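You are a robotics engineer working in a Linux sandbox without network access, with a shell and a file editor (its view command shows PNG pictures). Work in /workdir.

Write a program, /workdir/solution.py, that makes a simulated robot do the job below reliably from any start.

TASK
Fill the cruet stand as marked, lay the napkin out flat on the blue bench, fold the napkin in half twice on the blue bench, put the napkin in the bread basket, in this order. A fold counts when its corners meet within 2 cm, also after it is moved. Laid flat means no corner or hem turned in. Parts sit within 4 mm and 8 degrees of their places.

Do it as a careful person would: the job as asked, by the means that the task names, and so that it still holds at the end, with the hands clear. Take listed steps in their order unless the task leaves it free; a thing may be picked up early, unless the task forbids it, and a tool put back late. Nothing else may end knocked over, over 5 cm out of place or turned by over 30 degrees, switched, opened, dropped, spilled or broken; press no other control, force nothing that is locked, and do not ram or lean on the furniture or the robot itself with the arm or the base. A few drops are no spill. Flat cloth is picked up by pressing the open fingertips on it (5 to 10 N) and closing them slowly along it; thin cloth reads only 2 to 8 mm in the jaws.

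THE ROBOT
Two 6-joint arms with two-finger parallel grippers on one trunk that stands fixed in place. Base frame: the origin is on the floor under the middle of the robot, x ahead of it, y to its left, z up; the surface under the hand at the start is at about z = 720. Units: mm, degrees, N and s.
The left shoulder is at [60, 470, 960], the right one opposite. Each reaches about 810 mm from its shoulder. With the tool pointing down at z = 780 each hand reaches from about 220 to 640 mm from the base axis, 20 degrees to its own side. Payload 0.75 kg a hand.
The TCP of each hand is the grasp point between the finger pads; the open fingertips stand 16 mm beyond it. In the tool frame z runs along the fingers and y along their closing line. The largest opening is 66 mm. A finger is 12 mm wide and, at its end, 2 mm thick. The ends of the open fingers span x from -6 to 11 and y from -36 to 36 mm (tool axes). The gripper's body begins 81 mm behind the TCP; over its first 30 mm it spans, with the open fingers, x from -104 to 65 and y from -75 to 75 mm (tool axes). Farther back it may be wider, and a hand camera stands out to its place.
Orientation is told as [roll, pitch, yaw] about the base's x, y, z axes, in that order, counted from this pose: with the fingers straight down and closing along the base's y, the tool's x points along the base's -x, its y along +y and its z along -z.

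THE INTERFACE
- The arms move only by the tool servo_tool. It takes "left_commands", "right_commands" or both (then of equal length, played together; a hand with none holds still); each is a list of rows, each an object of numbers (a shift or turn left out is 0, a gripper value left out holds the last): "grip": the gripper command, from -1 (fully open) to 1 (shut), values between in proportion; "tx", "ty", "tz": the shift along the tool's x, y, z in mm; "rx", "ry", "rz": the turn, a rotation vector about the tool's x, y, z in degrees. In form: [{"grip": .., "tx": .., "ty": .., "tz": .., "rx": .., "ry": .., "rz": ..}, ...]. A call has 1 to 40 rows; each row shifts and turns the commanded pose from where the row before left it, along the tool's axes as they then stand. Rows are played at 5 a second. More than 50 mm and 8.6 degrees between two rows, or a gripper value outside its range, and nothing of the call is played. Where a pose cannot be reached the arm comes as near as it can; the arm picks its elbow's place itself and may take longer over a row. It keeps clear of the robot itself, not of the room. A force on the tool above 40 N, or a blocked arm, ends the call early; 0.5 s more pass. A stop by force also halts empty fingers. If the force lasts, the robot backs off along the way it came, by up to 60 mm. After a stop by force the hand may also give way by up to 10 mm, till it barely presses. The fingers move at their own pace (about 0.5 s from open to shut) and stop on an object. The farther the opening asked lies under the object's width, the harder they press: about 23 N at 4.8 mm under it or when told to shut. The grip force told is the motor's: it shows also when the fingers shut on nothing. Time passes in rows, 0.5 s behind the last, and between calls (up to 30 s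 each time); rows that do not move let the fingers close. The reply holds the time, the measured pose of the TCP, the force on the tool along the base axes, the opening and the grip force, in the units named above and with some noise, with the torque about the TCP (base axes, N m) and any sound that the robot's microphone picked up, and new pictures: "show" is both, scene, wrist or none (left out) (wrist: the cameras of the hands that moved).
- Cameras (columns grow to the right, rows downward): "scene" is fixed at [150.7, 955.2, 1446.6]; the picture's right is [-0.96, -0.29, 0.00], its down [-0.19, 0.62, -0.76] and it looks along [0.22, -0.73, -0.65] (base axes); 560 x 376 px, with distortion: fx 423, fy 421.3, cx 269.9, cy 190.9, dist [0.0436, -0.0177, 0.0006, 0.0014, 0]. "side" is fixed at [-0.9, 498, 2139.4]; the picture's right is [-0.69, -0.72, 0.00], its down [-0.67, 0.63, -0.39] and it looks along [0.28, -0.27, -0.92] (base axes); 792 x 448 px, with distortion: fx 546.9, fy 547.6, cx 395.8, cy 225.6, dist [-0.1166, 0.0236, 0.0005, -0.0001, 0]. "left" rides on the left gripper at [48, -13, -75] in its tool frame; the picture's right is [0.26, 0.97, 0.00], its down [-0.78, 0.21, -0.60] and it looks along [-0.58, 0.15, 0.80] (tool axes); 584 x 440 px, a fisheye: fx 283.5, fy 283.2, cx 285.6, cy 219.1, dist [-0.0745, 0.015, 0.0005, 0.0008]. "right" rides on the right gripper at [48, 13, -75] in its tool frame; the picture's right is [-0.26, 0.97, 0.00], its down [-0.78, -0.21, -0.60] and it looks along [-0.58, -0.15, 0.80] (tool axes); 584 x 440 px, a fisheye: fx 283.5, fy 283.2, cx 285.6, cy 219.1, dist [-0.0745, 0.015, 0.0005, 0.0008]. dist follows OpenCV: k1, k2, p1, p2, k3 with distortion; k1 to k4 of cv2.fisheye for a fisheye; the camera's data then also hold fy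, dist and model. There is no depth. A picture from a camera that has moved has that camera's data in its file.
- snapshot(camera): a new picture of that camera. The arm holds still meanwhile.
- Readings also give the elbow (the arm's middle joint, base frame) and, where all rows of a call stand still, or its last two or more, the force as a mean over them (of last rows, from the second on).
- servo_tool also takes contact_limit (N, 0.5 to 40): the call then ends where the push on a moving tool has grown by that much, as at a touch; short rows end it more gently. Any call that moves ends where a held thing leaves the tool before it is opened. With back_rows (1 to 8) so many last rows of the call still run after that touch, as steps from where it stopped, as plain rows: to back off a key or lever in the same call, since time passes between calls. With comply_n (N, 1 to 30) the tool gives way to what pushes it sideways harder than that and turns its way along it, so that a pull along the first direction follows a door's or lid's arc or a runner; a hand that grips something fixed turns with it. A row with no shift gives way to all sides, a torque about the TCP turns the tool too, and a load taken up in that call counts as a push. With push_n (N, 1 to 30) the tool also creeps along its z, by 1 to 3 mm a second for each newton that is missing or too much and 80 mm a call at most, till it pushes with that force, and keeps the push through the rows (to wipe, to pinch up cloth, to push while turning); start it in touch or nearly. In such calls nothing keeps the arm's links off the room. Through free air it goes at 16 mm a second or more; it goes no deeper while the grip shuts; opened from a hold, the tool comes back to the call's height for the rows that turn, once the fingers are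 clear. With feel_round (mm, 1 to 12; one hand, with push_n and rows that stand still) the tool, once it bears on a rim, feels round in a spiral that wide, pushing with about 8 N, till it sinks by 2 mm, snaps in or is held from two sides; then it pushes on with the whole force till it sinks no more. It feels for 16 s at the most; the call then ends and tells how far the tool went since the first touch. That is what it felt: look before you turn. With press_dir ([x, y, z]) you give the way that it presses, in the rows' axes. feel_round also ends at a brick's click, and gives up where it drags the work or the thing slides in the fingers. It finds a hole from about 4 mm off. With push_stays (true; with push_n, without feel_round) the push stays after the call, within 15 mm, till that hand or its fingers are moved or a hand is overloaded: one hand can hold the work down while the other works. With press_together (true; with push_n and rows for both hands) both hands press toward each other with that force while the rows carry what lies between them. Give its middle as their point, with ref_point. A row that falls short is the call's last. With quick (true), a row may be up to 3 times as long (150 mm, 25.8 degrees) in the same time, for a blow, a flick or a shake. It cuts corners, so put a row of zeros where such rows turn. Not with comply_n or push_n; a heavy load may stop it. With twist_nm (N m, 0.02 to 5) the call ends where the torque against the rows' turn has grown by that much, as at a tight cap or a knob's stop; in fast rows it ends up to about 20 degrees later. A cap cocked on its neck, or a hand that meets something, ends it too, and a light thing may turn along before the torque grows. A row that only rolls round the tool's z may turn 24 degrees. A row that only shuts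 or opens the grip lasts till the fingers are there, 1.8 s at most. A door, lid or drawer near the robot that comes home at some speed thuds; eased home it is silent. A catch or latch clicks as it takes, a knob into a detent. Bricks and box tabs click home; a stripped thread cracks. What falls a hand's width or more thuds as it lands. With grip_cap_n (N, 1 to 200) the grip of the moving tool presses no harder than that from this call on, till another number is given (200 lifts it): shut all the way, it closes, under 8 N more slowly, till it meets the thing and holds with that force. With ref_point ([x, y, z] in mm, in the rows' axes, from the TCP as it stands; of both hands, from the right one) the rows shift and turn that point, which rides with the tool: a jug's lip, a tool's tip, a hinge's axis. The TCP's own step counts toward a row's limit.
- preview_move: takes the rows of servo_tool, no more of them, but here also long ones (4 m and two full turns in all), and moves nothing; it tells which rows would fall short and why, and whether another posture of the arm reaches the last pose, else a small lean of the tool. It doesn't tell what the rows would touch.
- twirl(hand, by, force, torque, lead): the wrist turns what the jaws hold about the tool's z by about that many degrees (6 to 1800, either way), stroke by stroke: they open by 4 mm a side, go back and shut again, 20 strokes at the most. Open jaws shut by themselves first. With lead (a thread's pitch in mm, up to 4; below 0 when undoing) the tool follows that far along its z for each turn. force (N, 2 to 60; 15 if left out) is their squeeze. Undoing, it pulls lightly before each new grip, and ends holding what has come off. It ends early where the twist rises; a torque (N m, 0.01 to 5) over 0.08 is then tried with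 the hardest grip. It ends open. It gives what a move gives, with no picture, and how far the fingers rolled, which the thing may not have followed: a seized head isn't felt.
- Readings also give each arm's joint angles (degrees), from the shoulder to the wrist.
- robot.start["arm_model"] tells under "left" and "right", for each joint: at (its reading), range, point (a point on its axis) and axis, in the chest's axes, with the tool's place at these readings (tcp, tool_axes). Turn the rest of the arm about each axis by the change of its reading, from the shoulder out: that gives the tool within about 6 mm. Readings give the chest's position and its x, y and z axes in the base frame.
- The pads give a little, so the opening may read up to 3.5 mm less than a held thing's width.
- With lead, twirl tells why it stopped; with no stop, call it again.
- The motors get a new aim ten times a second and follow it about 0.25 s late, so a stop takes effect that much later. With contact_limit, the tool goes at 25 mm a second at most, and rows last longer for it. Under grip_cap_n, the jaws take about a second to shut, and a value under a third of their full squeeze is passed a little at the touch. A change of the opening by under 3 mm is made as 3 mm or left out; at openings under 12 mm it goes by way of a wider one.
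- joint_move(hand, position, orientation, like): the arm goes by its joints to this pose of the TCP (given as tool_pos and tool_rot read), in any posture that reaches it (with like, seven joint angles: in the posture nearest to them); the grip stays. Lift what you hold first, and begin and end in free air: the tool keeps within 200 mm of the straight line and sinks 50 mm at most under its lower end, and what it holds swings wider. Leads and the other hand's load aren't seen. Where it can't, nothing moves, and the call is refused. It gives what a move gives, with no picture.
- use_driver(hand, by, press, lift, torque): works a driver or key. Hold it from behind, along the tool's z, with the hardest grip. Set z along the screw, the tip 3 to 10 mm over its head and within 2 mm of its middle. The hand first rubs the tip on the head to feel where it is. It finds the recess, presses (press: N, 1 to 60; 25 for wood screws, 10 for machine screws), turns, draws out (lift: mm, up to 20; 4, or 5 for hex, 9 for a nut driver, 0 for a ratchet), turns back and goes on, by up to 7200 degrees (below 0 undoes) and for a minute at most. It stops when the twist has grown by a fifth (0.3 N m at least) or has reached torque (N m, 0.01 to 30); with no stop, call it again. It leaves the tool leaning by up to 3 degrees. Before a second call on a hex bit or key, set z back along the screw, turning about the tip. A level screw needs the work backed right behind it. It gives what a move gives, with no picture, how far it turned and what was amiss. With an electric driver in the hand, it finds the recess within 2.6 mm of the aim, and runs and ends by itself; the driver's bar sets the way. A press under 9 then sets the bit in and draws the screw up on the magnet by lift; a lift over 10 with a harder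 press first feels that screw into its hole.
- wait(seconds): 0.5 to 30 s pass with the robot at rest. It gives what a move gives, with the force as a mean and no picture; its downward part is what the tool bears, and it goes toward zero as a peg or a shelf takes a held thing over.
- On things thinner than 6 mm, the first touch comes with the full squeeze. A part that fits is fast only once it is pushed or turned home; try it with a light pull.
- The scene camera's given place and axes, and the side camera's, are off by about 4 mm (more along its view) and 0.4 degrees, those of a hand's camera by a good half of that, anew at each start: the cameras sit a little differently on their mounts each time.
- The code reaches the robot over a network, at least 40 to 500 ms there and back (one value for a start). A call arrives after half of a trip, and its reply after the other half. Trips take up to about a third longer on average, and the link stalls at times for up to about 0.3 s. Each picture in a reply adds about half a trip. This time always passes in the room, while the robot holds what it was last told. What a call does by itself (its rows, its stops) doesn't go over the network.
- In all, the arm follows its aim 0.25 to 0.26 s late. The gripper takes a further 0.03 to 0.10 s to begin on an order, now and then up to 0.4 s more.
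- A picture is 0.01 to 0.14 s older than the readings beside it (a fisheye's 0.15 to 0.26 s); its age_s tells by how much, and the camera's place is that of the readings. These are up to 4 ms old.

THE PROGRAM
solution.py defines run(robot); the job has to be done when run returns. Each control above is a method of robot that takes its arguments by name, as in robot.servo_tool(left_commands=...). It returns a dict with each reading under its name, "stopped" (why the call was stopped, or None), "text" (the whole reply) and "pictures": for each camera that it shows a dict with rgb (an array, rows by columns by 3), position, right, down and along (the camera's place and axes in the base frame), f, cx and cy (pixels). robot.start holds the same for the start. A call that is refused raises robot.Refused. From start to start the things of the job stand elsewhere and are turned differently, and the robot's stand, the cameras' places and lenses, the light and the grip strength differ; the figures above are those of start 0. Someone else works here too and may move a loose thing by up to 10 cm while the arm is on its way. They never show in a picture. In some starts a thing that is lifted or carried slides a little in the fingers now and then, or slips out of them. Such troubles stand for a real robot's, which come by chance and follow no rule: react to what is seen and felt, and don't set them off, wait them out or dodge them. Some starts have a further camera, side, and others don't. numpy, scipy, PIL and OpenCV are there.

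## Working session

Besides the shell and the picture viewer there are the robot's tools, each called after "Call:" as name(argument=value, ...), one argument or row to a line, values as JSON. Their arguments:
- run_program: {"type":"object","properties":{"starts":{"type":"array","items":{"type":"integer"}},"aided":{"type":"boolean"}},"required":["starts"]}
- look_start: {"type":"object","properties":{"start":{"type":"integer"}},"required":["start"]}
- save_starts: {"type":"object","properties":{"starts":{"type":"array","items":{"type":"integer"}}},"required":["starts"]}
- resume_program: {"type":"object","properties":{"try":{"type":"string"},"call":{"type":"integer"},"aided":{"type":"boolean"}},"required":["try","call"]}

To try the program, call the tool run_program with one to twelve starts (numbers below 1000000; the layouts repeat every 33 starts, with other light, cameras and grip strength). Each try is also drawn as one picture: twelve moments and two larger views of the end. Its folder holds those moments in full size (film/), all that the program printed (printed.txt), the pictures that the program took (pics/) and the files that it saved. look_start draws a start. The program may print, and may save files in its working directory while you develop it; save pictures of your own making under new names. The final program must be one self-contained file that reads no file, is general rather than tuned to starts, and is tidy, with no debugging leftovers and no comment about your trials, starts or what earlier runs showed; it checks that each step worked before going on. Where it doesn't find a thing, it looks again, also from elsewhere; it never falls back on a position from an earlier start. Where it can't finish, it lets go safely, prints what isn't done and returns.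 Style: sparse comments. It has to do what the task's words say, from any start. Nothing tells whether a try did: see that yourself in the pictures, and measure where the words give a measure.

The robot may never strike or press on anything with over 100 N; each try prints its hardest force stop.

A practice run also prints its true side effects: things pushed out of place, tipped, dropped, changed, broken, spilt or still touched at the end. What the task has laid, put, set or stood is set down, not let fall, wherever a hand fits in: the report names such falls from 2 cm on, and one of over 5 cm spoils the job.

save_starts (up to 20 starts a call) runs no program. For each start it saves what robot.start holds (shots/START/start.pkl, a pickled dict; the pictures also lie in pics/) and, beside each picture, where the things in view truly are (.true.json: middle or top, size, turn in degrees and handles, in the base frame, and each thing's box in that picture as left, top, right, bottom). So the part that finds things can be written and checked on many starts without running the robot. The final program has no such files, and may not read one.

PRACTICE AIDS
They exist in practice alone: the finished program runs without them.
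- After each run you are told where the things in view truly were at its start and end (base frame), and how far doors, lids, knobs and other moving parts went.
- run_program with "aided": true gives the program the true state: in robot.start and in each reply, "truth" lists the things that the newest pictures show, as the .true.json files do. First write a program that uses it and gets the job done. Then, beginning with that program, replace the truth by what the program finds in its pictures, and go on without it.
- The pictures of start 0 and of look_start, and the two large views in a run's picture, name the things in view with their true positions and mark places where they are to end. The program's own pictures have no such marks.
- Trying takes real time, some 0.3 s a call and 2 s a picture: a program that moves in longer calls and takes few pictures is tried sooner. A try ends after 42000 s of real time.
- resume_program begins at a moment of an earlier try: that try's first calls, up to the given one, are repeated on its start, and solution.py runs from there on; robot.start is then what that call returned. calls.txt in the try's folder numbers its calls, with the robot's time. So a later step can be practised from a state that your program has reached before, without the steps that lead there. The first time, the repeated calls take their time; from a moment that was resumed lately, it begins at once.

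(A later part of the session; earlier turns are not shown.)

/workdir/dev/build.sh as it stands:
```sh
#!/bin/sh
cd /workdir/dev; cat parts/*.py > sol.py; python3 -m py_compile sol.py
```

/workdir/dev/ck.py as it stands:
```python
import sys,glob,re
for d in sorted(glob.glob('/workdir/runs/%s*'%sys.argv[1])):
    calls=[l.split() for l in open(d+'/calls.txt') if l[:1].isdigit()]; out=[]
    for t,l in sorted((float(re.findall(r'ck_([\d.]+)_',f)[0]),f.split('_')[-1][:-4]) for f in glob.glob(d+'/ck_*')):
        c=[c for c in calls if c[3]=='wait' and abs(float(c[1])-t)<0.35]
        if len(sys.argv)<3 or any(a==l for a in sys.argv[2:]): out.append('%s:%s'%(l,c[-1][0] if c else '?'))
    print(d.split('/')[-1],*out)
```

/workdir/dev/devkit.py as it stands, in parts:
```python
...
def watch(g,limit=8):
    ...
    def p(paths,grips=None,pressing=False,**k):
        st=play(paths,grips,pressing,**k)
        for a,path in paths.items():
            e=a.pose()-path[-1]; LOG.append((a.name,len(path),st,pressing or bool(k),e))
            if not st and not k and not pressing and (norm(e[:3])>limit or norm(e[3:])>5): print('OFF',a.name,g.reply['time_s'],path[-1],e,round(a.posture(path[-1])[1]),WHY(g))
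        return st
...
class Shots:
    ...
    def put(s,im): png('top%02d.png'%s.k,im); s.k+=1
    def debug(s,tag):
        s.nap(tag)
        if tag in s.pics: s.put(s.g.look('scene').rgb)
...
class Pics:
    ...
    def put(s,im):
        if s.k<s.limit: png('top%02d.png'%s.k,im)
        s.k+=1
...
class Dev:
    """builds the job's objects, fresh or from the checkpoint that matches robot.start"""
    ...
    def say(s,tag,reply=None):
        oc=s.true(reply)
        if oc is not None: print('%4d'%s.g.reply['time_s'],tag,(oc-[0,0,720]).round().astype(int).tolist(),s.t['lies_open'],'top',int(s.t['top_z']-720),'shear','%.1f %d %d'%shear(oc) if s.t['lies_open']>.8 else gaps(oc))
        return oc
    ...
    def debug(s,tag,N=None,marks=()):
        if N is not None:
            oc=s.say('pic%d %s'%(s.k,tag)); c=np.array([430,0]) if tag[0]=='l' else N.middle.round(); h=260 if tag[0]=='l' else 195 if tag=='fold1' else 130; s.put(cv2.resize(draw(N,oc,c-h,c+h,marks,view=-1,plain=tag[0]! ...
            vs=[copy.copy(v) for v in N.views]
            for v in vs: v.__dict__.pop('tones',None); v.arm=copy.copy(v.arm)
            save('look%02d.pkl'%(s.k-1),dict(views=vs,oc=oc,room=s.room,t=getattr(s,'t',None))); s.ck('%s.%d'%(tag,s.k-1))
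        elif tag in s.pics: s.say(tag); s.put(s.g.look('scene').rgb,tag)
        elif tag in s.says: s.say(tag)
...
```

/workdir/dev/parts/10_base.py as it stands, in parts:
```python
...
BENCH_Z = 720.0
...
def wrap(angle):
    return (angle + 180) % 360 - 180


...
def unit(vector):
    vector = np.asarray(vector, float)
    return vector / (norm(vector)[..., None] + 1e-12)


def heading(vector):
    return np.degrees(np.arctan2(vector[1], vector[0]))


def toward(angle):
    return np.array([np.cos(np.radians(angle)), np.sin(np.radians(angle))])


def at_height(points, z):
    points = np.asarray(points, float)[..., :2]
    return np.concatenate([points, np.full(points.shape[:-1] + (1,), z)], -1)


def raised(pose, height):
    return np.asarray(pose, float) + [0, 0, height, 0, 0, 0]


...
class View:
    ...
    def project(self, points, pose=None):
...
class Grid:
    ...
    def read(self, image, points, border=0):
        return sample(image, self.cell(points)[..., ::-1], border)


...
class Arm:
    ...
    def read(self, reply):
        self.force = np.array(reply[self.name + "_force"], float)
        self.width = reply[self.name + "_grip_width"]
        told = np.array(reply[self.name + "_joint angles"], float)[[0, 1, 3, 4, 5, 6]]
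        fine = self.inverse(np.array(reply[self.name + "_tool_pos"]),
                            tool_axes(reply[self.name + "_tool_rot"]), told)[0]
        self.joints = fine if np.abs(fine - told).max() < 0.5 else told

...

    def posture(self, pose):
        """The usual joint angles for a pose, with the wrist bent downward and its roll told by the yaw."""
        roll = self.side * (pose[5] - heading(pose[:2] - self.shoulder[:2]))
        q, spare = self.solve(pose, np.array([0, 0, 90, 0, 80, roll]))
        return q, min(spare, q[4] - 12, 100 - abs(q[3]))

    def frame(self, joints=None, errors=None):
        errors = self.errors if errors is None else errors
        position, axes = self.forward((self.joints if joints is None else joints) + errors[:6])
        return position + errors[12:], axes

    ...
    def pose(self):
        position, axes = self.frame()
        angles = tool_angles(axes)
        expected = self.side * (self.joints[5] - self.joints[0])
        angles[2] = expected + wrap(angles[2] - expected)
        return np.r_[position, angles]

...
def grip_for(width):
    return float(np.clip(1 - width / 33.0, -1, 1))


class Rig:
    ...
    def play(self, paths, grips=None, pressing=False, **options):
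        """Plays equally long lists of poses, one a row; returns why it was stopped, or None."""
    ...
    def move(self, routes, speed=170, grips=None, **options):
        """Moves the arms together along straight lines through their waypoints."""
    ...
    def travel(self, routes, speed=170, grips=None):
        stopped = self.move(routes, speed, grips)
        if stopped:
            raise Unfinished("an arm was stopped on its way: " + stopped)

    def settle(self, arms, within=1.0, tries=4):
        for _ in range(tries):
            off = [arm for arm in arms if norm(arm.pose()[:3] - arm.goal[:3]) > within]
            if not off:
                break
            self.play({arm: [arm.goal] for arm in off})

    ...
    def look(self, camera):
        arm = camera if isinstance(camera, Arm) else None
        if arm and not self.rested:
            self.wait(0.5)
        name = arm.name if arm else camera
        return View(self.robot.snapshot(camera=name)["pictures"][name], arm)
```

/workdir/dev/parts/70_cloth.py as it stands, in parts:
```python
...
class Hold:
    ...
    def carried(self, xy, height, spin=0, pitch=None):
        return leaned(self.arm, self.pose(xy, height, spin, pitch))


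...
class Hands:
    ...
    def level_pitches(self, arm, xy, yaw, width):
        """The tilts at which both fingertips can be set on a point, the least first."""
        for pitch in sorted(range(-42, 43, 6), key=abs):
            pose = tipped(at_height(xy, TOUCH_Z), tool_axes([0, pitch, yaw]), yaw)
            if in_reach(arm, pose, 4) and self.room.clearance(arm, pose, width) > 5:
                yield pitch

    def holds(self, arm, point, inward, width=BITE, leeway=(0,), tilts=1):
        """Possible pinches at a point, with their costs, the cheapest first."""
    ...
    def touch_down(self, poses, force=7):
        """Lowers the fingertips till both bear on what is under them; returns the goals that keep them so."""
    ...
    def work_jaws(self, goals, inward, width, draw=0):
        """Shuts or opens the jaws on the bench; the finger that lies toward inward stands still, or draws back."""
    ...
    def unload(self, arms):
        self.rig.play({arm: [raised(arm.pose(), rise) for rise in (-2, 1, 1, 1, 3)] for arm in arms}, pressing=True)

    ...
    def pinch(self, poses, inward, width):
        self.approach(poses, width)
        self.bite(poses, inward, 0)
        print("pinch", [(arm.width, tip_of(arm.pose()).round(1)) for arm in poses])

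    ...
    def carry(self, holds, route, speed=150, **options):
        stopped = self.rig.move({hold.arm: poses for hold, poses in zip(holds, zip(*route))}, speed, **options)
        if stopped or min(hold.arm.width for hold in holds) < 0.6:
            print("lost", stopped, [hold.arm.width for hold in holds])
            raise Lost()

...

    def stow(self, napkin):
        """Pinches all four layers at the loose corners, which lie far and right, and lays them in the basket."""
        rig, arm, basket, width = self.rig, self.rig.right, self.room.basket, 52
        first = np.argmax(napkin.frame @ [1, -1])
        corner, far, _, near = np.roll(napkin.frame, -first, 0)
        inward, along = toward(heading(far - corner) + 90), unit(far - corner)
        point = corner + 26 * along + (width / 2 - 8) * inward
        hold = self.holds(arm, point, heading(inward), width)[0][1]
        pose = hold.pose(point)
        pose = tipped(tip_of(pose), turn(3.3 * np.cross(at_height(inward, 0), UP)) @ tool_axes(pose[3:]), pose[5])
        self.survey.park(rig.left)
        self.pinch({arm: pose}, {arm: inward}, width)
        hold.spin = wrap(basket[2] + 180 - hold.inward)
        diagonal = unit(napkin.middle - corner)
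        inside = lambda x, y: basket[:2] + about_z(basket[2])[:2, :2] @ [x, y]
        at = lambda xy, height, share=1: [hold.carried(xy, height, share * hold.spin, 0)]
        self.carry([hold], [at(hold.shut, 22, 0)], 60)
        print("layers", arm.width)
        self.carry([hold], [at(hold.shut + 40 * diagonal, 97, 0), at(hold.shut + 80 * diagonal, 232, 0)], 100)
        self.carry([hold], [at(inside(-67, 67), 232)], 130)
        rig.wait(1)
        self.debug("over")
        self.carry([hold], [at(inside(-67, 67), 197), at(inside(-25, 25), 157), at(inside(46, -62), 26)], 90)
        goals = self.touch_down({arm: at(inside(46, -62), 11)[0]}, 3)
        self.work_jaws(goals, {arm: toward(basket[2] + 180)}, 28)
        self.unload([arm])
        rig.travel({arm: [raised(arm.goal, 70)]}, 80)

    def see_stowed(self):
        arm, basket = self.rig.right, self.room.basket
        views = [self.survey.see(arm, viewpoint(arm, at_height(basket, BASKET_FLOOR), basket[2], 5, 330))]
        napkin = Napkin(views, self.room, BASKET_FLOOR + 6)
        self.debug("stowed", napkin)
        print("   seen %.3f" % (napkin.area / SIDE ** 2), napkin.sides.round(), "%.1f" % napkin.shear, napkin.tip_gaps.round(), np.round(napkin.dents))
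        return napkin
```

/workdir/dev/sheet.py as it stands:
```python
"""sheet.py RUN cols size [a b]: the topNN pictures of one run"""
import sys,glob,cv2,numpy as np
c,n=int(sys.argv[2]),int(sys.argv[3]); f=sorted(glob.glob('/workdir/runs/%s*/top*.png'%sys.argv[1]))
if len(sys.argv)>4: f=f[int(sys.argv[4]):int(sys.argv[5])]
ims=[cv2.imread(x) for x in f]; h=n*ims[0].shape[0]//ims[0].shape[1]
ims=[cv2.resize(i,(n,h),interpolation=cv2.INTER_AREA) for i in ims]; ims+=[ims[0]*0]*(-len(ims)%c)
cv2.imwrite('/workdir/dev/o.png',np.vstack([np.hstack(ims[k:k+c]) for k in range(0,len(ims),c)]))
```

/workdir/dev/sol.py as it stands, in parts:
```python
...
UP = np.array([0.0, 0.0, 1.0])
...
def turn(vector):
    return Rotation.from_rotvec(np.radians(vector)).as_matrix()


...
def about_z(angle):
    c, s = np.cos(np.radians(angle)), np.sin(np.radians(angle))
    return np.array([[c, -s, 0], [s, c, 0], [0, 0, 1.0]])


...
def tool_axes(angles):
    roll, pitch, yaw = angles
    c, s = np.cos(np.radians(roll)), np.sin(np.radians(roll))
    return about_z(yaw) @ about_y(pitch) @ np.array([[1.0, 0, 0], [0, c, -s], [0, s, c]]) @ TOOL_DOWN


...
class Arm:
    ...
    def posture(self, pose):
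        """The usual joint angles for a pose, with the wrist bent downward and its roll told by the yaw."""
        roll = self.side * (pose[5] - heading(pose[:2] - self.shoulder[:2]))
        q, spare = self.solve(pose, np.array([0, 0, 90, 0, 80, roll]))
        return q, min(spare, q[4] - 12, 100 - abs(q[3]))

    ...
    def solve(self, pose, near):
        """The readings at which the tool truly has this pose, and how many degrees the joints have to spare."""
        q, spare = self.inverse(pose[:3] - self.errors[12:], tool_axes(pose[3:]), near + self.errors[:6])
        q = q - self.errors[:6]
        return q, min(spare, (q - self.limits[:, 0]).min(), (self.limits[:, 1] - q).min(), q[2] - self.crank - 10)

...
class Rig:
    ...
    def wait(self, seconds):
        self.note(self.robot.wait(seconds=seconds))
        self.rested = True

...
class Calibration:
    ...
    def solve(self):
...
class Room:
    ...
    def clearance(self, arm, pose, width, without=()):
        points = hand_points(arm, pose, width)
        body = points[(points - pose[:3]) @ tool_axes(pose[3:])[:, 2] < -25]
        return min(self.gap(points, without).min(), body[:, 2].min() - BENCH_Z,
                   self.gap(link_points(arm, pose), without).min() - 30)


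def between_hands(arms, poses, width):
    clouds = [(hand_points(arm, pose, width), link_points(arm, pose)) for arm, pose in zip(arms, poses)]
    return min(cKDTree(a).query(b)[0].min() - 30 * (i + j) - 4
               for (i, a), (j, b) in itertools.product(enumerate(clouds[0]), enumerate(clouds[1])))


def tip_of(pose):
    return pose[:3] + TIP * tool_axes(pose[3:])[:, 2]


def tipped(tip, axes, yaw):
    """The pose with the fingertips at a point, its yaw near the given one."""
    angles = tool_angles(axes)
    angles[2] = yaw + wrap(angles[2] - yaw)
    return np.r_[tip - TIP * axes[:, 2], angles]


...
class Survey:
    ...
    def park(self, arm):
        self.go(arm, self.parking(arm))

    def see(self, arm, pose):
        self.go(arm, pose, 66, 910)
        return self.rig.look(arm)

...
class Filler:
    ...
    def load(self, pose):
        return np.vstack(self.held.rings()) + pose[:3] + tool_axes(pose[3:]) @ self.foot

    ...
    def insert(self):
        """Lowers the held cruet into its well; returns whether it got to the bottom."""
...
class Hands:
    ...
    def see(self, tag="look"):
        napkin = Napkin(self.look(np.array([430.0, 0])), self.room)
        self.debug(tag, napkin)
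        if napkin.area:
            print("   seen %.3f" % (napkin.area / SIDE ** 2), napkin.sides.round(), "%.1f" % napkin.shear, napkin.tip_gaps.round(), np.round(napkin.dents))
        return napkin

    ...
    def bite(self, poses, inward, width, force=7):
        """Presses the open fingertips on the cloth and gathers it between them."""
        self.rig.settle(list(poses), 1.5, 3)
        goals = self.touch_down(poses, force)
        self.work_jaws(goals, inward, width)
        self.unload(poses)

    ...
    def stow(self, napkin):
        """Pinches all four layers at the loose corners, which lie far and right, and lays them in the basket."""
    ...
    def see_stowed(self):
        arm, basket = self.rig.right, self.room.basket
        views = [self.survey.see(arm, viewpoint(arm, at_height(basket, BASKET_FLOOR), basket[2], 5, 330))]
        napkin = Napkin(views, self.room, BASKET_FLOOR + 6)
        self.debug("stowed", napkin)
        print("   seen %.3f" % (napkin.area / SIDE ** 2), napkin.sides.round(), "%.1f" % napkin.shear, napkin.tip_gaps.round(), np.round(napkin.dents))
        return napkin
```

View /workdir/dev/o.png

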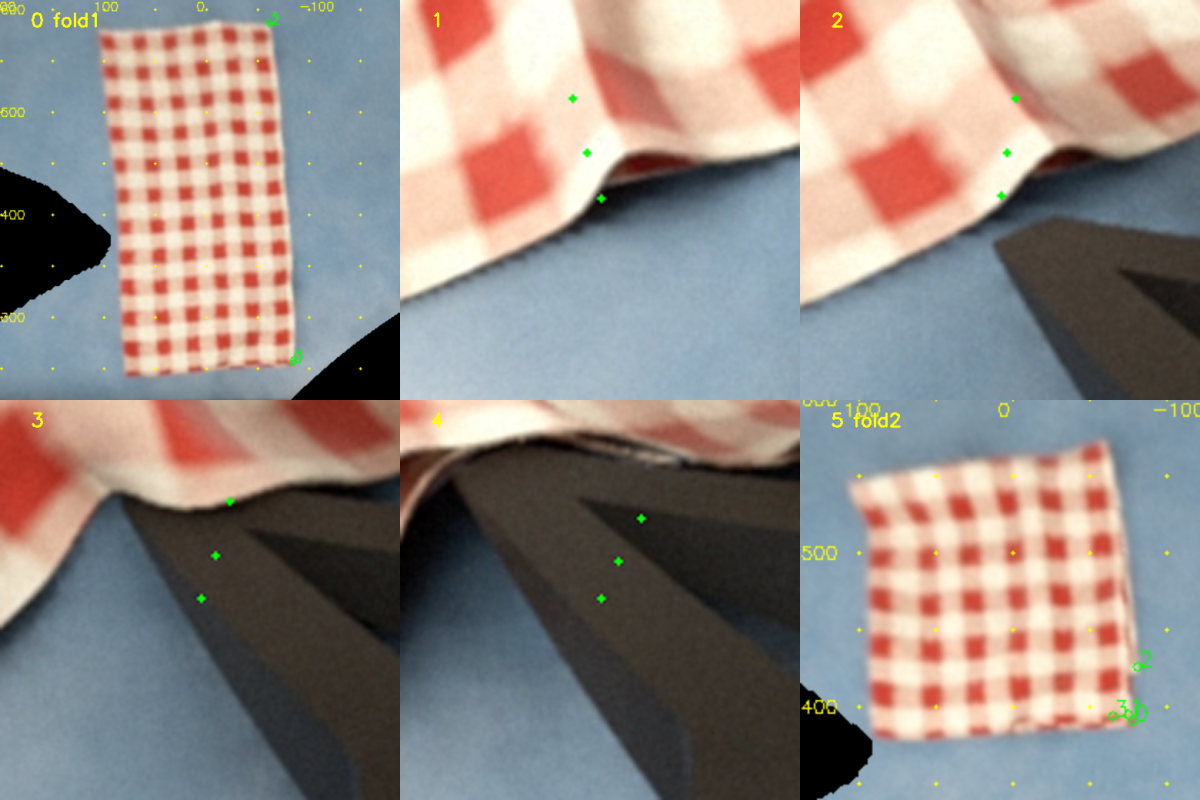

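```bash
cd /workdir/dev
cat > x_c.py <<'E'
from devkit import *
def sloped(arm,tip,way,width=0,flip=0,slope=38):
    """tool slopes down along heading way; tip is the lower fingertip"""
    yaw=way+90*arm.side
    axes=tool_axes([-arm.side*(90-slope),0,yaw])@about_z(-arm.side*flip)
    return tipped(tip+width/2*axes[:,1]*np.sign(axes[2,1]),axes,yaw+arm.side*flip)
def follows(arm,poses,q=None):
    q=arm.posture(poses[0])[0] if q is None else q; out=[]
    for a,b in zip([poses[0]]+list(poses),poses):
        for f in np.linspace(0,1,8)[1:]: q,sp=arm.solve(a+f*(b-a),q)
        out.append((q.round().astype(int).tolist(),round(sp)))
    return out
if __name__=='__main__':
    d=pickle.load(open(glob.glob('/workdir/runs/057_start8/ck_1408*')[0],'rb')); room=d['room']
    for arm in d['arms']:
        s=arm.side; way=-90*s
        R=[sloped(arm,np.array([283,s*62,723.]),way,46,-90,54),sloped(arm,np.array([283,s*90,780.]),way,46,-45,46),sloped(arm,np.array([283,s*95,720.]),way,44),sloped(arm,np.array([283,s*62,720.]),way,44)]
        for f in np.linspace(0,1,7)[1:]:
            R.append(sloped(arm,np.array([415-132*np.cos(np.pi*f),s*62,735+100*np.sin(np.pi*f)]),way,0,165*f,38-18*np.sin(np.pi*f)))
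        for p,e in zip(R,follows(arm,R)): print(arm.name,p.round(),e,round(room.clearance(arm,p,44)))
E
python3 x_c.py
```

```text
left [260.  71. 736.   0. -36. -90.] ([56, 35, 120, -76, -20, 44], 35) 4
left [267.  89. 803. -34. -29. -36.] ([51, 24, 127, -78, -27, 88], 46) 21
left [283.  94. 747. -52.   0.   0.] ([46, 38, 126, -59, -42, 108], 32) 12
left [283.  61. 747. -52.   0.   0.] ([50, 39, 121, -58, -39, 112], 31) 12
left [301.  76. 793. -58.  24.  14.] ([43, 35, 124, -61, -48, 139], 35) 38
left [349.  77. 828. -54.  49.  29.] ([37, 35, 118, -70, -54, 173], 2) 40
left [415.  77. 840. -20.  69.  69.] ([31, 39, 105, -79, -56, 211], -36) 40
left [481.  77. 828.  40.  60. 134.] ([27, 47, 88, -90, -56, 250], -75) 33
left [529.  76. 793.  53.  36. 156.] ([26, 56, 72, -103, -53, 290], -115) 31
left [547.  75. 745.  51.  12. 171.] ([27, 64, 61, -116, -50, 329], -154) 6
right [260. -71. 736.   0. -36.  90.] ([54, 35, 120, -73, -19, 39], 35) 4
right [267. -89. 803.  34. -29.  36.] ([49, 24, 127, -74, -26, 83], 46) 21
right [283. -94. 747.  52.   0.   0.] ([44, 38, 126, -56, -40, 103], 32) 12
right [283. -61. 747.  52.   0.   0.] ([48, 39, 121, -55, -37, 107], 31) 12
right [301. -76. 793.  58.  24. -14.] ([42, 35, 124, -58, -47, 134], 35) 38
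right [349. -77. 828.  54.  49. -29.] ([35, 35, 118, -67, -53, 168], 7) 26
right [415. -77. 840.  20.  69. -69.] ([30, 39, 105, -76, -55, 206], -31) 25
right [ 481.  -77.  828.  -40.   60. -134.] ([26, 47, 88, -87, -54, 245], -70) 18
right [ 529.  -76.  793.  -53.   36. -156.] ([25, 57, 71, -100, -52, 286], -111) 22
right [ 547.  -75.  745.  -51.   12. -171.] ([26, 64, 60, -113, -49, 325], -150) 6
```

```bash
cd /workdir/dev; python3 - <<'E'
s=open('parts/10_base.py').read()
old=s[s.index("    def posture(self, pose):"):s.index("    def frame(self, joints=None")]
new='''    def posture(self, pose, most_twist=100):
        """The usual joint angles for a pose, with the wrist bent downward and its roll told by the yaw."""
        roll = self.side * (pose[5] - heading(pose[:2] - self.shoulder[:2]))
        q, spare = self.solve(pose, np.array([0, 0, 90, 0, 80, roll]))
        if wrap(q[4]) < 0 or abs(q[3]) > 60:
            twist = wrap(q[3] + 180 * (wrap(q[4]) < 0))
            q, spare = self.solve(pose, np.array([0, 0, 90, twist, 60, roll - twist]))
        return q, min(spare, q[4] - 12, most_twist - abs(q[3]))

'''
open('parts/10_base.py','w').write(s.replace(old,new))
E
./build.sh; cat > x_c.py <<'E'
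from devkit import *
def sloped(arm,tip,way,width=0,flip=0,slope=38):
    """tool slopes down along heading way; tip is the lower fingertip"""
    yaw=way+90*arm.side
    axes=tool_axes([-arm.side*(90-slope),0,yaw])@about_z(-arm.side*flip)
    return tipped(tip+width/2*axes[:,1]*np.sign(axes[2,1]),axes,yaw+arm.side*flip)
def zoom(v,p,r=90):
    c=np.clip(v.project(p),r,[584-r,440-r]).astype(int); im=v.rgb.copy()
    return cv2.resize(np.rot90(im[c[1]-r:c[1]+r,c[0]-r:c[0]+r]),(520,520),interpolation=cv2.INTER_CUBIC)
def go(robot,W=36,END=35,FLIP=165,HIGH=95,over=0):
    D=Dev(robot); g,S,M,F,H=D.g,D.S,D.M,D.F,D.H; arms=g.arms
    N=H.see('fold1')
    first=np.argmax(N.frame@[1,1]); fl,nl,nr,fr=np.roll(N.frame,-first,0)
    near=dict(zip(arms,(nl,nr))); far=dict(zip(arms,(fl,fr)))
    along={a:unit(far[a]-near[a]) for a in arms}; way={a:heading(along[a])-90*a.side for a in arms}
    def P(a,inside,z,f=0):
        x0=near[a]+END*along[a]; x1=far[a]-(END-over)*along[a]
        return at_height(x0+f*(x1-x0)+(inside+2)*toward(way[a]),BENCH_Z+z)
    poses={a:sloped(a,P(a,20,6),way[a],0,-90,54) for a in arms}
    print([(a.posture(p,160)[0].round(),round(S.room.clearance(a,p,46))) for a,p in poses.items()],between_hands(arms,list(poses.values()),46))
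    g.travel({a:[raised(p,200)+[30,40*a.side,0,0,0,0],raised(p,60)] for a,p in poses.items()},220,{a:grip_for(46) for a in arms})
    g.travel({a:[raised(p,12)] for a,p in poses.items()},90)
    H.bite(poses,{a:np.zeros(2) for a in arms},32,9); D.say('bite')
    at=lambda a,inside,z,w=W,f=0,flip=0,slope=38:sloped(a,P(a,inside,z,f),way[a],w,flip,slope)
    g.travel({a:[raised(poses[a],40),at(a,-12,45,0,0,-45,46),at(a,-14,20),at(a,-14,5)] for a in arms},120,{a:grip_for(W) for a in arms})
    g.settle(arms,1.2,4); [D.put(zoom(g.look(a),P(a,0,0))) for a in arms]
    low=lambda a:tip_of(a.pose())-a.width/2*tool_axes(a.pose()[3:])[:,1]*-a.side-P(a,0,0)
    for y,z in ((-12,0),(-4,-.5),(4,-.5),(20,-.5)):
        g.move({a:[at(a,y,z)] for a in arms},40,pressing=True); print(y,[low(a) for a in arms])
    g.travel({a:[at(a,20,12)] for a in arms},50)
    ws=np.r_[np.linspace(W,0,7),0]; g.play({a:[at(a,20,12,w) for w in ws] for a in arms},{a:[grip_for(w) for w in ws] for a in arms}); D.say('clamp'); print([a.width for a in arms])
    arc=lambda a,t:at(a,20,10+HIGH*np.sin(np.pi*t),0,(1-np.cos(np.pi*t))/2,FLIP*t,38-15*np.sin(np.pi*t))
    ts=np.linspace(0,1,13)
    print([(min(round(a.posture(arc(a,t),160)[1]) for t in ts),min(round(S.room.clearance(a,arc(a,t),4)) for t in ts)) for a in arms])
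    for part in (ts[1:5],ts[5:9],ts[9:12]):
        g.travel({a:[arc(a,t) for t in part] for a in arms},100); D.say('arc'); print([a.width for a in arms])
        if part[0]>.3: D.put(cv2.resize(g.look('scene').rgb[:,100:476],(520,520)))
    g.travel({a:[arc(a,1)] for a in arms},60); g.settle(arms,2,3); D.say('laid')
    ws=np.linspace(0,16,4); g.play({a:[at(a,20,10,w,1,FLIP) for w in ws] for a in arms},{a:[grip_for(w) for w in ws] for a in arms})
    g.travel({a:[at(a,-12,11,16,1,FLIP),at(a,-25,70,16,1,FLIP)] for a in arms},60); D.say('out')
    g.travel({a:[at(a,-40,200,16,f,flip) for f,flip in ((.8,FLIP),(.7,120),(.6,80),(.5,40),(.5,0))] for a in arms},200)
    H.see('fold2')
E
cat > /workdir/solution.py <<'E'
import sys; sys.path.insert(0,'/workdir/dev')
from x_c import *
def run(robot): go(robot)
E
```

```text
(no output)
```

Call:
resume_program(
  try="057_start8",
  call=956,
  aided=true,
)

```text
start 8: the program ran to its end; ended at 1474 s after 49 calls; force stops 2, the hardest at 48 N; side effects: cs basket was pushed out of place; picture: runs/073_start8/film.png
truly, at the start (base frame, mm): cruet stand middle [321.0, 403.0, 798.0], turned -84.0 degrees; oil flask middle [387.0, 566.0, 783.0], turned 9.0 degrees; vinegar flask middle [448.0, 458.0, 783.0], turned -168.0 degrees; salt shaker middle [500.0, 372.0, 752.0], turned 114.0 degrees; pepper shaker middle [546.0, 271.0, 752.0], turned 164.0 degrees; toothpick pot middle [487.0, 537.0, 753.0], turned 34.0 degrees; napkin middle [419.0, 93.0, 740.0], its own corners [[357.0, 101.0, 721.0], [449.0, 6.0, 721.0], [428.0, 176.0, 748.0], [354.0, 200.0, 721.0]], 20% lying open; blue bench top [490.0, 110.0, 720.0], turned -90.0 degrees; bread basket top [405.0, -210.0, 726.0], turned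 -90.0 degrees; bread basket middle [405.0, -210.0, 735.0], turned -90.0 degrees
truly, at the end (base frame, mm): cruet stand middle [320.0, 403.0, 798.0], turned -84.0 degrees; oil flask middle [343.0, 450.0, 791.0], turned -19.0 degrees; vinegar flask middle [351.0, 364.0, 791.0], turned -156.0 degrees; salt shaker middle [276.0, 455.0, 760.0], turned 82.0 degrees; pepper shaker middle [290.0, 345.0, 760.0], turned -162.0 degrees; toothpick pot middle [283.0, 399.0, 761.0], turned 58.0 degrees; napkin middle [498.0, 11.0, 724.0], its own corners [[585.0, -51.0, 734.0], [581.0, -60.0, 721.0], [575.0, -62.0, 722.0], [578.0, -62.0, 721.0]], 25% lying open; blue bench top [490.0, 110.0, 720.0], turned -90.0 degrees; bread basket top [407.0, -373.0, 726.0], turned -90.0 degrees; bread basket middle [407.0, -373.0, 735.0], turned -90.0 degrees
1411 pic0 fold1 [[256, -84, 1], [259, -85, 6], [586, -62, 4], [588, -60, 1]] 0.5 top 13 shear {(1, 0): [3, -1, 5], (3, 2): [2, 2, -3]}
   seen 0.511 [336. 167. 336. 165.] 0.0 [5. 7. 1. 3.] [5. 3.]
[(array([  55.,   35.,  118.,  104.,   19., -132.]), 14), (array([  49.,   36.,  116.,   90.,   26., -131.]), 32)] 55.84583389908371
1426 bite [[261, -80, 1], [263, -81, 6], [580, -60, 4], [583, -59, 1]] 0.48 top 18 shear {(1, 0): [2, -1, 5], (3, 2): [3, 1, -3]}
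-12 [array([-0.6, 11.5,  1. ]), array([  0.2, -12.2,   1. ])]
-4 [array([ 0.1,  4.7, -0.4]), array([ 1.6, -9.8,  0.9])]
4 [array([ 0.1, -2.2, -2.2]), array([ 5.7, -0.8,  1.1])]
20 [array([  1.4, -11.3,  -2.1]), array([6.8, 4.1, 0.7])]
1442 clamp [[254, -78, 12], [258, -76, 24], [580, -60, 4], [583, -59, 1]] 0.49 top 30 shear {(1, 0): [4, 2, 12], (3, 2): [3, 1, -3]}
[1.8, 2.1]
[(10, 1), (0, 1)]
1445 arc [[330, -68, 112], [345, -62, 123], [580, -60, 4], [583, -59, 1]] 0.39 top 131 shear {(1, 0): [15, 6, 11], (3, 2): [3, 1, -3]}
[1.8, 2.1]
1450 arc [[484, -54, 121], [503, -52, 118], [580, -60, 4], [583, -59, 1]] 0.26 top 131 shear {(1, 0): [19, 2, -3], (3, 2): [3, 1, -3]}
[1.8, 2.1]
1453 arc [[574, -38, 60], [575, -52, 48], [580, -59, 4], [583, -59, 1]] 0.25 top 60 shear {(1, 0): [1, -14, -12], (2, 0): [6, -21, -56], (2, 1): [5, -7, -44], (3, 0): [9, -21, -59], (3, 1): [8, -7, -47], (3, 2): [3, 0, -3]}
[1.8, 2.1]
1455 laid [[585, -41, 30], [580, -56, 17], [580, -59, 5], [583, -60, 1]] 0.25 top 30 shear {(1, 0): [-5, -15, -13], (2, 0): [-5, -18, -25], (2, 1): [0, -3, -12], (3, 0): [-2, -19, -29], (3, 1): [3, -4, -16], (3, 2): [3, -1, -4]}
1459 out [[590, -49, 14], [586, -58, 1], [580, -60, 2], [583, -60, 1]] 0.25 top 21 shear {(1, 0): [-4, -9, -13], (2, 0): [-10, -11, -12], (2, 1): [-6, -2, 1], (3, 0): [-7, -11, -13], (3, 1): [-3, -2, 0], (3, 2): [3, 0, -1]}
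1472 pic5 fold2 [[590, -49, 14], [586, -58, 1], [580, -60, 2], [583, -60, 1]] 0.25 top 21 shear {(1, 0): [-4, -9, -13], (2, 0): [-10, -11, -12], (2, 1): [-6, -2, 1], (3, 0): [-7, -11, -13], (3, 1): [-3, -2, 0], (3, 2): [3, 0, -1]}
   seen 0.259 [172. 166. 165. 171.] 0.2 [ 5. 10.  3.  3.] [8. 3.]
```

```bash
cd /workdir/dev; python3 sheet.py 073_start8 3 400
```

```text
(no output)
```

View /workdir/dev/o.png

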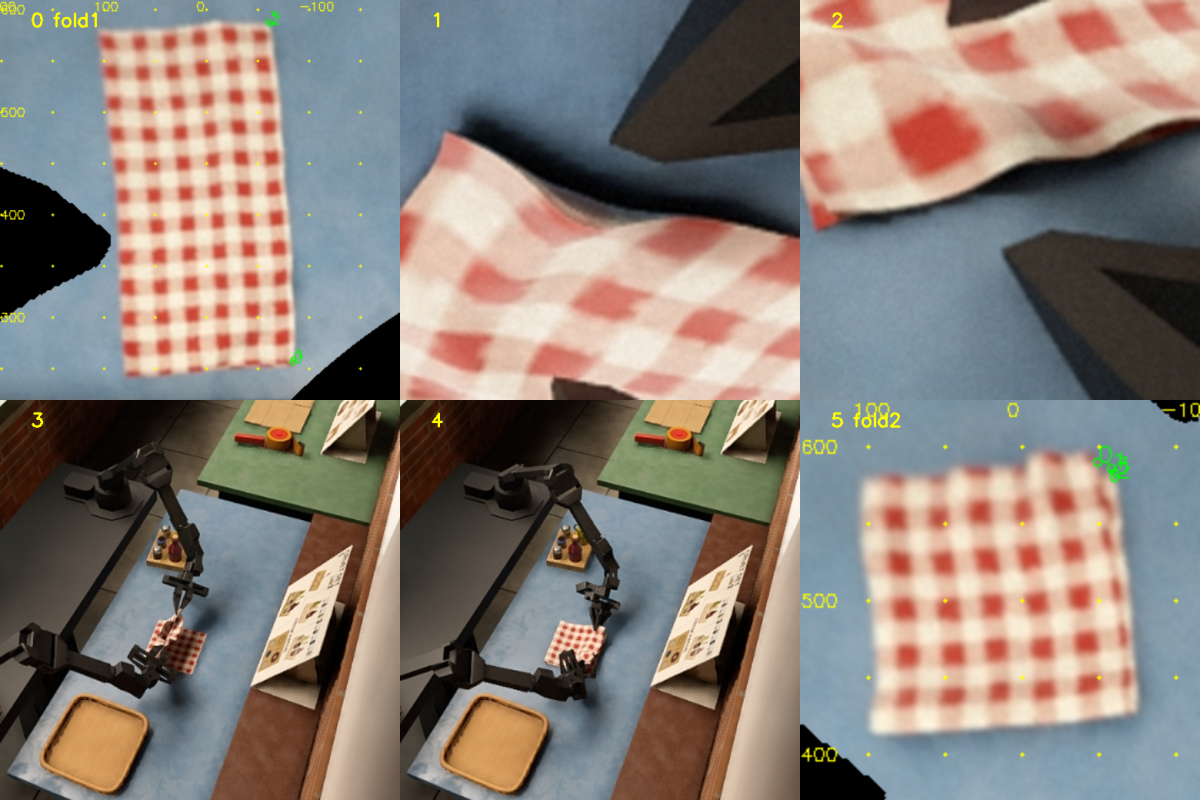

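```bash
cd /workdir; ls runs/073_start8 | head -30; tail -52 runs/073_start8/calls.txt | cut -c1-200 | sed -n 12,34p
```

```text
calls.txt
ck_1414.1_fold1.0.pkl
ck_1474.1_fold2.5.pkl
film
film.png
look00.pkl
look05.pkl
pics
printed.txt
solution.py
top00.png
top01.png
top02.png
top03.png
top04.png
top05.png
965 1418.4 s servo_tool
966 1419.2 s servo_tool
967 1420.0 s servo_tool
968 1421.3 s servo_tool
969 1422.1 s servo_tool
970 1424.3 s servo_tool
971 1426.0 s servo_tool
972 1426.1 s snapshot
973 1431.0 s servo_tool
974 1431.8 s servo_tool
975 1432.8 s servo_tool
976 1433.9 s wait
977 1434.0 s snapshot
978 1434.2 s snapshot
979 1435.1 s servo_tool
980 1436.4 s servo_tool
981 1437.5 s servo_tool
982 1438.8 s servo_tool
983 1440.0 s servo_tool
984 1442.2 s servo_tool
985 1442.3 s snapshot
986 1445.5 s servo_tool
987 1445.6 s snapshot
```

```bash
cd /workdir/dev; python3 - <<'E'
s=open('devkit.py').read()
s=s.replace("            if not st and not k and not pressing and","            if st: print('STOP',a.name,g.reply['time_s'],st[:90],a.force,e[:3])\n            if not st and not k and not pressing and")
open('devkit.py','w').write(s)
E
python3 ck.py 073_start8; cat x_stow.py | head -20
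cat > /workdir/solution.py <<'E'
import sys; sys.path.insert(0,'/workdir/dev')
from devkit import *
def run(robot):
    D=Dev(robot); g,S,M,F,H=D.g,D.S,D.M,D.F,D.H
    N=H.see('fold2'); D.pics=('over',); H.stow(N); H.see_stowed()
E
```

```text
073_start8 fold1.0:963 fold2.5:1005
import sys; sys.path.insert(0,'/workdir/dev')
from devkit import *
def run(robot):
    g,S,T0,room,nap=setup(robot,'041_start0'); L,R=g.arms; H=Hands(g,S,room); k=0
    W=52
    d=toward(180); xy=np.array([436-W/2,-36.])
    c,pose=H.pinch_poses(R,xy,180,W,(0,))[0]
    pose=tipped(tip_of(pose),turn([0,np.degrees(3/W),0])@tool_axes(pose[3:]),pose[5])
    g.travel({L:[S.parking(L)],R:[raised(pose,150)]},220); g.travel({R:[raised(pose,50)]})
    H.pinch({R:pose},{R:d},W)
    at=lambda xy,h:leaning(R,np.r_[xy,720+h],pose[5])
    here=xy+W/2*d; b=room.basket[:2]; e=toward(135)
    g.move({R:[at(here,25)]},60); print(R.width); nap('up')
    g.move({R:[at(here+40*e,100),at(here+80*e,235)]},100); print(R.width); nap('high')
    end=b+[90-42,-90+24]
    g.move({R:[at(b+95*e,235)]},130); g.wait(1); png('top0.png',g.look('scene').rgb)
    g.move({R:[at(b+95*e,200),at(b+35*e,160),at(end,26)]},90); g.wait(0.5); print(R.width); nap('over')
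    H.floor[R]+=6
    goals=H.touch_down({R:at(end,13)},3)
    f=np.linspace(0,1,5)[1:]
```

Call:
resume_program(
  try="073_start8",
  call=1005,
  aided=true,
)

```text
start 8: the program crashed; ended at 1479 s after 7 calls; force stops 2, the hardest at 48 N; side effects: cs basket was pushed out of place; picture: runs/074_start8/film.png
truly, at the start (base frame, mm): cruet stand middle [321.0, 403.0, 798.0], turned -84.0 degrees; oil flask middle [387.0, 566.0, 783.0], turned 9.0 degrees; vinegar flask middle [448.0, 458.0, 783.0], turned -168.0 degrees; salt shaker middle [500.0, 372.0, 752.0], turned 114.0 degrees; pepper shaker middle [546.0, 271.0, 752.0], turned 164.0 degrees; toothpick pot middle [487.0, 537.0, 753.0], turned 34.0 degrees; napkin middle [419.0, 93.0, 740.0], its own corners [[357.0, 101.0, 721.0], [449.0, 6.0, 721.0], [428.0, 176.0, 748.0], [354.0, 200.0, 721.0]], 20% lying open; blue bench top [490.0, 110.0, 720.0], turned -90.0 degrees; bread basket top [405.0, -210.0, 726.0], turned -90.0 degrees; bread basket middle [405.0, -210.0, 735.0], turned -90.0 degrees
truly, at the end (base frame, mm): cruet stand middle [320.0, 403.0, 798.0], turned -84.0 degrees; oil flask middle [343.0, 450.0, 791.0], turned -19.0 degrees; vinegar flask middle [351.0, 364.0, 791.0], turned -156.0 degrees; salt shaker middle [276.0, 455.0, 760.0], turned 82.0 degrees; pepper shaker middle [290.0, 345.0, 760.0], turned -162.0 degrees; toothpick pot middle [283.0, 399.0, 761.0], turned 58.0 degrees; napkin middle [498.0, 11.0, 724.0], its own corners [[585.0, -51.0, 734.0], [581.0, -60.0, 721.0], [575.0, -62.0, 722.0], [578.0, -62.0, 721.0]], 25% lying open; blue bench top [490.0, 110.0, 720.0], turned -90.0 degrees; bread basket top [407.0, -373.0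, 726.0], turned -90.0 degrees; bread basket middle [407.0, -373.0, 735.0], turned -90.0 degrees
1477 pic0 fold2 [[590, -49, 14], [586, -58, 1], [580, -60, 2], [583, -60, 1]] 0.25 top 21 shear {(1, 0): [-4, -9, -13], (2, 0): [-10, -11, -12], (2, 1): [-6, -2, 1], (3, 0): [-7, -11, -13], (3, 1): [-3, -2, 0], (3, 2): [3, 0, -1]}
   seen 0.259 [172. 167. 165. 171.] 0.1 [ 5. 10.  3.  3.] [6. 3.]
Traceback (most recent call last):
  File "solution.py", line 5, in run
    N=H.see('fold2'); D.pics=('over',); H.stow(N); H.see_stowed()
                                        ~~~~~~^^^
  File "/workdir/dev/sol.py", line 2156, in stow
    hold = self.holds(arm, point, heading(inward), width)[0][1]
           ~~~~~~~~~~~~~~~~~~~~~~~~~~~~~~~~~~~~~~~~~~~~~~^^^
IndexError: list index out of range
```

```bash
cd /workdir/dev; python3 sheet.py 074_start8 3 400
```

```text
(no output)
```

View /workdir/dev/o.png

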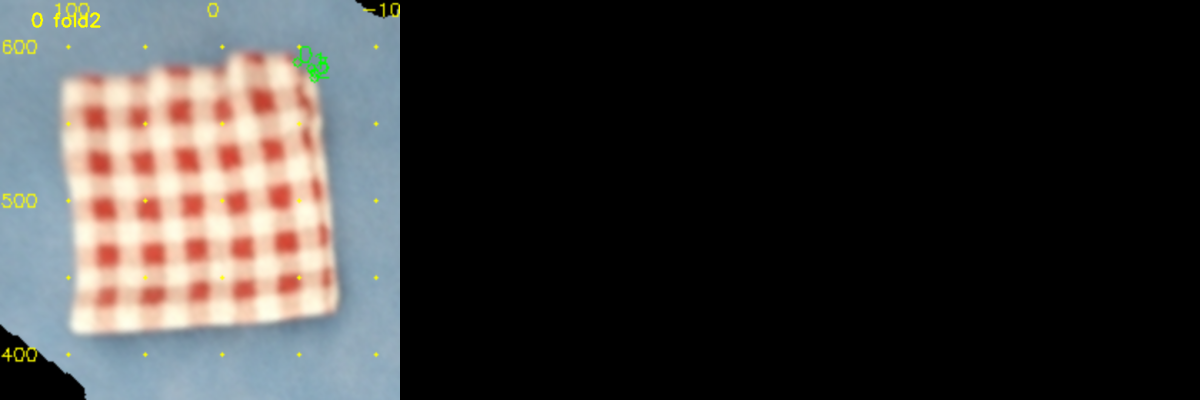

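```bash
cd /workdir/dev; cat > q1.py <<'E'
from x_c import *
d=pickle.load(open(glob.glob('/workdir/runs/057_start8/ck_1408*')[0],'rb')); A,B=d['arms']; room=d['room']
for a in (A,B): a.errors[:]=0
def far(f,y,sp=3):
    xs=[x for x in range(400,700,3) if any(B.posture(p,160)[1]>sp and room.clearance(B,p,w)>4 for p,w in f(np.array([x,y,723.])))]
    return max(xs,default=0)
for y in (-40,-62,-85):
    print('y',y,'level x',far(lambda t:[(tipped(t,tool_axes([0,p,90]),90),52) for p in range(-48,0,6)],y),'level y',far(lambda t:[(tipped(t,tool_axes([0,p,0]),0),52) for p in range(-48,0,6)],y))
    for dl in (0,15,30):
        print('  delta',dl,'scoop',[far(lambda t:[(sloped(B,t-3*UP,90-dl,w,0,s),w)],y) for s,w in ((38,40),(33,56))],'land',[[far(lambda t:[(sloped(B,t+z*UP,90-dl,0,fl,s),4)],y) for fl in (150,165,180)] for s,z in ((38,14),(45,7),(52,7))])
for x in (250,265,283):
    print(x,[(B.posture(p,160)[0].round().tolist(),round(room.clearance(B,p,40))) for p in (sloped(B,np.array([x,-62,723.]),90,0,-90,54),sloped(B,np.array([x,-90,720.]),90,40),sloped(B,np.array([x,-90,720.]),110,40))])
E
python3 q1.py
```

```text
y -40 level x 547 level y 571
  delta 0 scoop [544, 544] land [[553, 553, 553], [550, 550, 520], [550, 538, 439]]
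  delta 15 scoop [583, 583] land [[592, 592, 577], [586, 574, 517], [571, 487, 421]]
  delta 30 scoop [610, 613] land [[625, 622, 589], [595, 553, 520], [0, 0, 0]]
y -62 level x 559 level y 598
  delta 0 scoop [556, 556] land [[562, 562, 562], [562, 562, 541], [562, 562, 469]]
  delta 15 scoop [595, 595] land [[604, 604, 595], [601, 595, 538], [595, 517, 448]]
  delta 30 scoop [625, 628] land [[637, 637, 604], [619, 574, 538], [520, 0, 0]]
y -85 level x 571 level y 622
  delta 0 scoop [568, 565] land [[574, 574, 574], [574, 574, 562], [574, 574, 496]]
  delta 15 scoop [607, 607] land [[616, 616, 610], [610, 610, 556], [607, 547, 472]]
  delta 30 scoop [637, 640] land [[649, 649, 619], [640, 595, 556], [556, 502, 0]]
250 [([56.0, 35.0, 122.0, 111.0, 21.0, -141.0], -6), ([49.0, 37.0, 131.0, 132.0, 43.0, -79.0], 4), ([44.0, 40.0, 121.0, 98.0, 47.0, -66.0], 11)]
265 [([54.0, 35.0, 120.0, 105.0, 21.0, -137.0], 9), ([47.0, 38.0, 128.0, 128.0, 43.0, -76.0], 11), ([42.0, 41.0, 119.0, 94.0, 47.0, -63.0], 11)]
283 [([52.0, 36.0, 117.0, 98.0, 22.0, -132.0], 27), ([45.0, 39.0, 126.0, 123.0, 42.0, -73.0], 11), ([40.0, 42.0, 115.0, 90.0, 48.0, -60.0], 11)]
```

```bash
cd /workdir/dev; python3 - <<'E'
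s=open('parts/70_cloth.py').read()
old=s[s.index("    def stow(self, napkin):"):s.index("    def see_stowed")]
new='''    def stow(self, napkin):
        """Pinches all four layers at the loose corners, which lie far and right, and lays them in the basket."""
        rig, arm, basket, width = self.rig, self.rig.right, self.room.basket, 52
        first = np.argmax(napkin.frame @ [1, -1])
        corner, _, _, near = np.roll(napkin.frame, -first, 0)
        along = unit(near - corner)
        inward = toward(heading(along) - 90)
        point = corner + 26 * along + (width / 2 - 8) * inward
        hold = self.holds(arm, point, heading(inward), width)[0][1]
        print("stow", hold.yaw, hold.pitch)
        pose = hold.pose(point)
        pose = tipped(tip_of(pose), turn(3.3 * np.cross(at_height(inward, 0), UP)) @ tool_axes(pose[3:]), pose[5])
        self.survey.park(rig.left)
        self.pinch({arm: pose}, {arm: inward}, width)
        hold.spin = wrap(basket[2] + 90 - hold.inward)
        diagonal = unit(napkin.middle - corner)
        inside = lambda x, y: basket[:2] + about_z(basket[2])[:2, :2] @ [x, y]
        at = lambda xy, height, share=1: [hold.carried(xy, height, share * hold.spin, (1 - share) * hold.pitch)]
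        self.carry([hold], [at(hold.shut, 22, 0)], 60)
        print("layers", arm.width)
        self.debug("up")
        self.carry([hold], [at(hold.shut + 40 * diagonal, 97, 0.3), at(hold.shut + 80 * diagonal, 232, 0.7)], 100)
        self.carry([hold], [at(inside(-67, 67), 232)], 130)
        rig.wait(1)
        self.debug("over")
        self.carry([hold], [at(inside(-67, 67), 197), at(inside(-25, 25), 157), at(inside(62, -46), 26)], 90)
        goals = self.touch_down({arm: at(inside(62, -46), 11)[0]}, 3)
        self.work_jaws(goals, {arm: toward(basket[2] + 90)}, 28)
        self.unload([arm])
        rig.travel({arm: [raised(arm.goal, 70)]}, 80)

'''
s=s.replace(old,new).replace("sorted(range(-42, 43, 6), key=abs)","sorted(range(-48, 49, 6), key=abs)")
open('parts/70_cloth.py','w').write(s)
E
./build.sh; sed -i "s/D.pics=('over',)/D.pics=('over',); D.says=('up',)/" /workdir/solution.py
```

```text
(no output)
```

Call:
resume_program(
  try="073_start8",
  call=1005,
  aided=true,
)

```text
start 8: the program ran to its end; ended at 1518 s after 30 calls; force stops 0; side effects: cs basket was pushed out of place; picture: runs/075_start8/film.png
truly, at the start (base frame, mm): cruet stand middle [321.0, 403.0, 798.0], turned -84.0 degrees; oil flask middle [387.0, 566.0, 783.0], turned 9.0 degrees; vinegar flask middle [448.0, 458.0, 783.0], turned -168.0 degrees; salt shaker middle [500.0, 372.0, 752.0], turned 114.0 degrees; pepper shaker middle [546.0, 271.0, 752.0], turned 164.0 degrees; toothpick pot middle [487.0, 537.0, 753.0], turned 34.0 degrees; napkin middle [419.0, 93.0, 740.0], its own corners [[357.0, 101.0, 721.0], [449.0, 6.0, 721.0], [428.0, 176.0, 748.0], [354.0, 200.0, 721.0]], 20% lying open; blue bench top [490.0, 110.0, 720.0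], turned -90.0 degrees; bread basket top [405.0, -210.0, 726.0], turned -90.0 degrees; bread basket middle [405.0, -210.0, 735.0], turned -90.0 degrees
truly, at the end (base frame, mm): cruet stand middle [320.0, 403.0, 798.0], turned -84.0 degrees; oil flask middle [343.0, 450.0, 791.0], turned -19.0 degrees; vinegar flask middle [351.0, 364.0, 791.0], turned -156.0 degrees; salt shaker middle [276.0, 455.0, 760.0], turned 82.0 degrees; pepper shaker middle [290.0, 345.0, 760.0], turned -162.0 degrees; toothpick pot middle [283.0, 399.0, 761.0], turned 58.0 degrees; napkin middle [397.0, -403.0, 740.0], its own corners [[499.0, -430.0, 733.0], [486.0, -448.0, 727.0], [478.0, -447.0, 727.0], [466.0, -441.0, 727.0]], 20% lying open; blue bench top [490.0, 110.0, 720.0], turned -90.0 degrees; bread basket top [407.0, -373.0, 726.0], turned -90.0 degrees; bread basket middle [407.0, -373.0, 735.0], turned -90.0 degrees
1477 pic0 fold2 [[590, -49, 14], [586, -58, 1], [580, -60, 2], [583, -60, 1]] 0.25 top 21 shear {(1, 0): [-4, -9, -13], (2, 0): [-10, -11, -12], (2, 1): [-6, -2, 1], (3, 0): [-7, -11, -13], (3, 1): [-3, -2, 0], (3, 2): [3, 0, -1]}
   seen 0.260 [173. 167. 165. 170.] 0.3 [ 5. 10.  4.  3.] [7. 3.]
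stow 6.501278811583305 -36
pinch [(3.7, array([567.7, -21.3, 729. ]))]
layers 3.7
1493 up [[587, -4, 46], [578, -16, 29], [573, -16, 26], [573, -24, 19]] 0.22 top 56 shear {(1, 0): [-9, -12, -17], (2, 0): [-14, -12, -20], (2, 1): [-5, 0, -3], (3, 0): [-15, -20, -27], (3, 1): [-6, -8, -10], (3, 2): [-1, -8, -7]}
1501 over [[375, -294, 232], [356, -305, 226], [351, -305, 227], [345, -313, 223]] 0.11 top 277 shear {(1, 0): [-19, -11, -6], (2, 0): [-24, -10, -5], (2, 1): [-5, 1, 1], (3, 0): [-30, -18, -9], (3, 1): [-11, -7, -3], (3, 2): [-6, -8, -4]}
1516 pic2 stowed [[507, -428, 13], [494, -446, 7], [486, -445, 7], [474, -440, 7]] 0.2 top 53 shear {(1, 0): [-13, -18, -6], (2, 0): [-21, -17, -6], (2, 1): [-8, 1, 0], (3, 0): [-33, -11, -6], (3, 1): [-20, 7, 0], (3, 2): [-12, 6, 0]}
   seen 0.208 [103. 153. 179. 191.] -13.5 [ 7.  4.  3. 16.] [10.  5.]
```

```bash
cd /workdir/dev; python3 - <<'E'
import cv2,glob,numpy as np
f=sorted(glob.glob('/workdir/runs/075_start8/top*.png'))[1:]+sorted(glob.glob('/workdir/runs/075_start8/pics/*right.png'))[-1:]
ims=[cv2.imread(x) for x in f]; cv2.imwrite('o.png',np.hstack([cv2.resize(i,(i.shape[1]*360//i.shape[0],360)) for i in ims]))
E
```

```text
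(no output)
```

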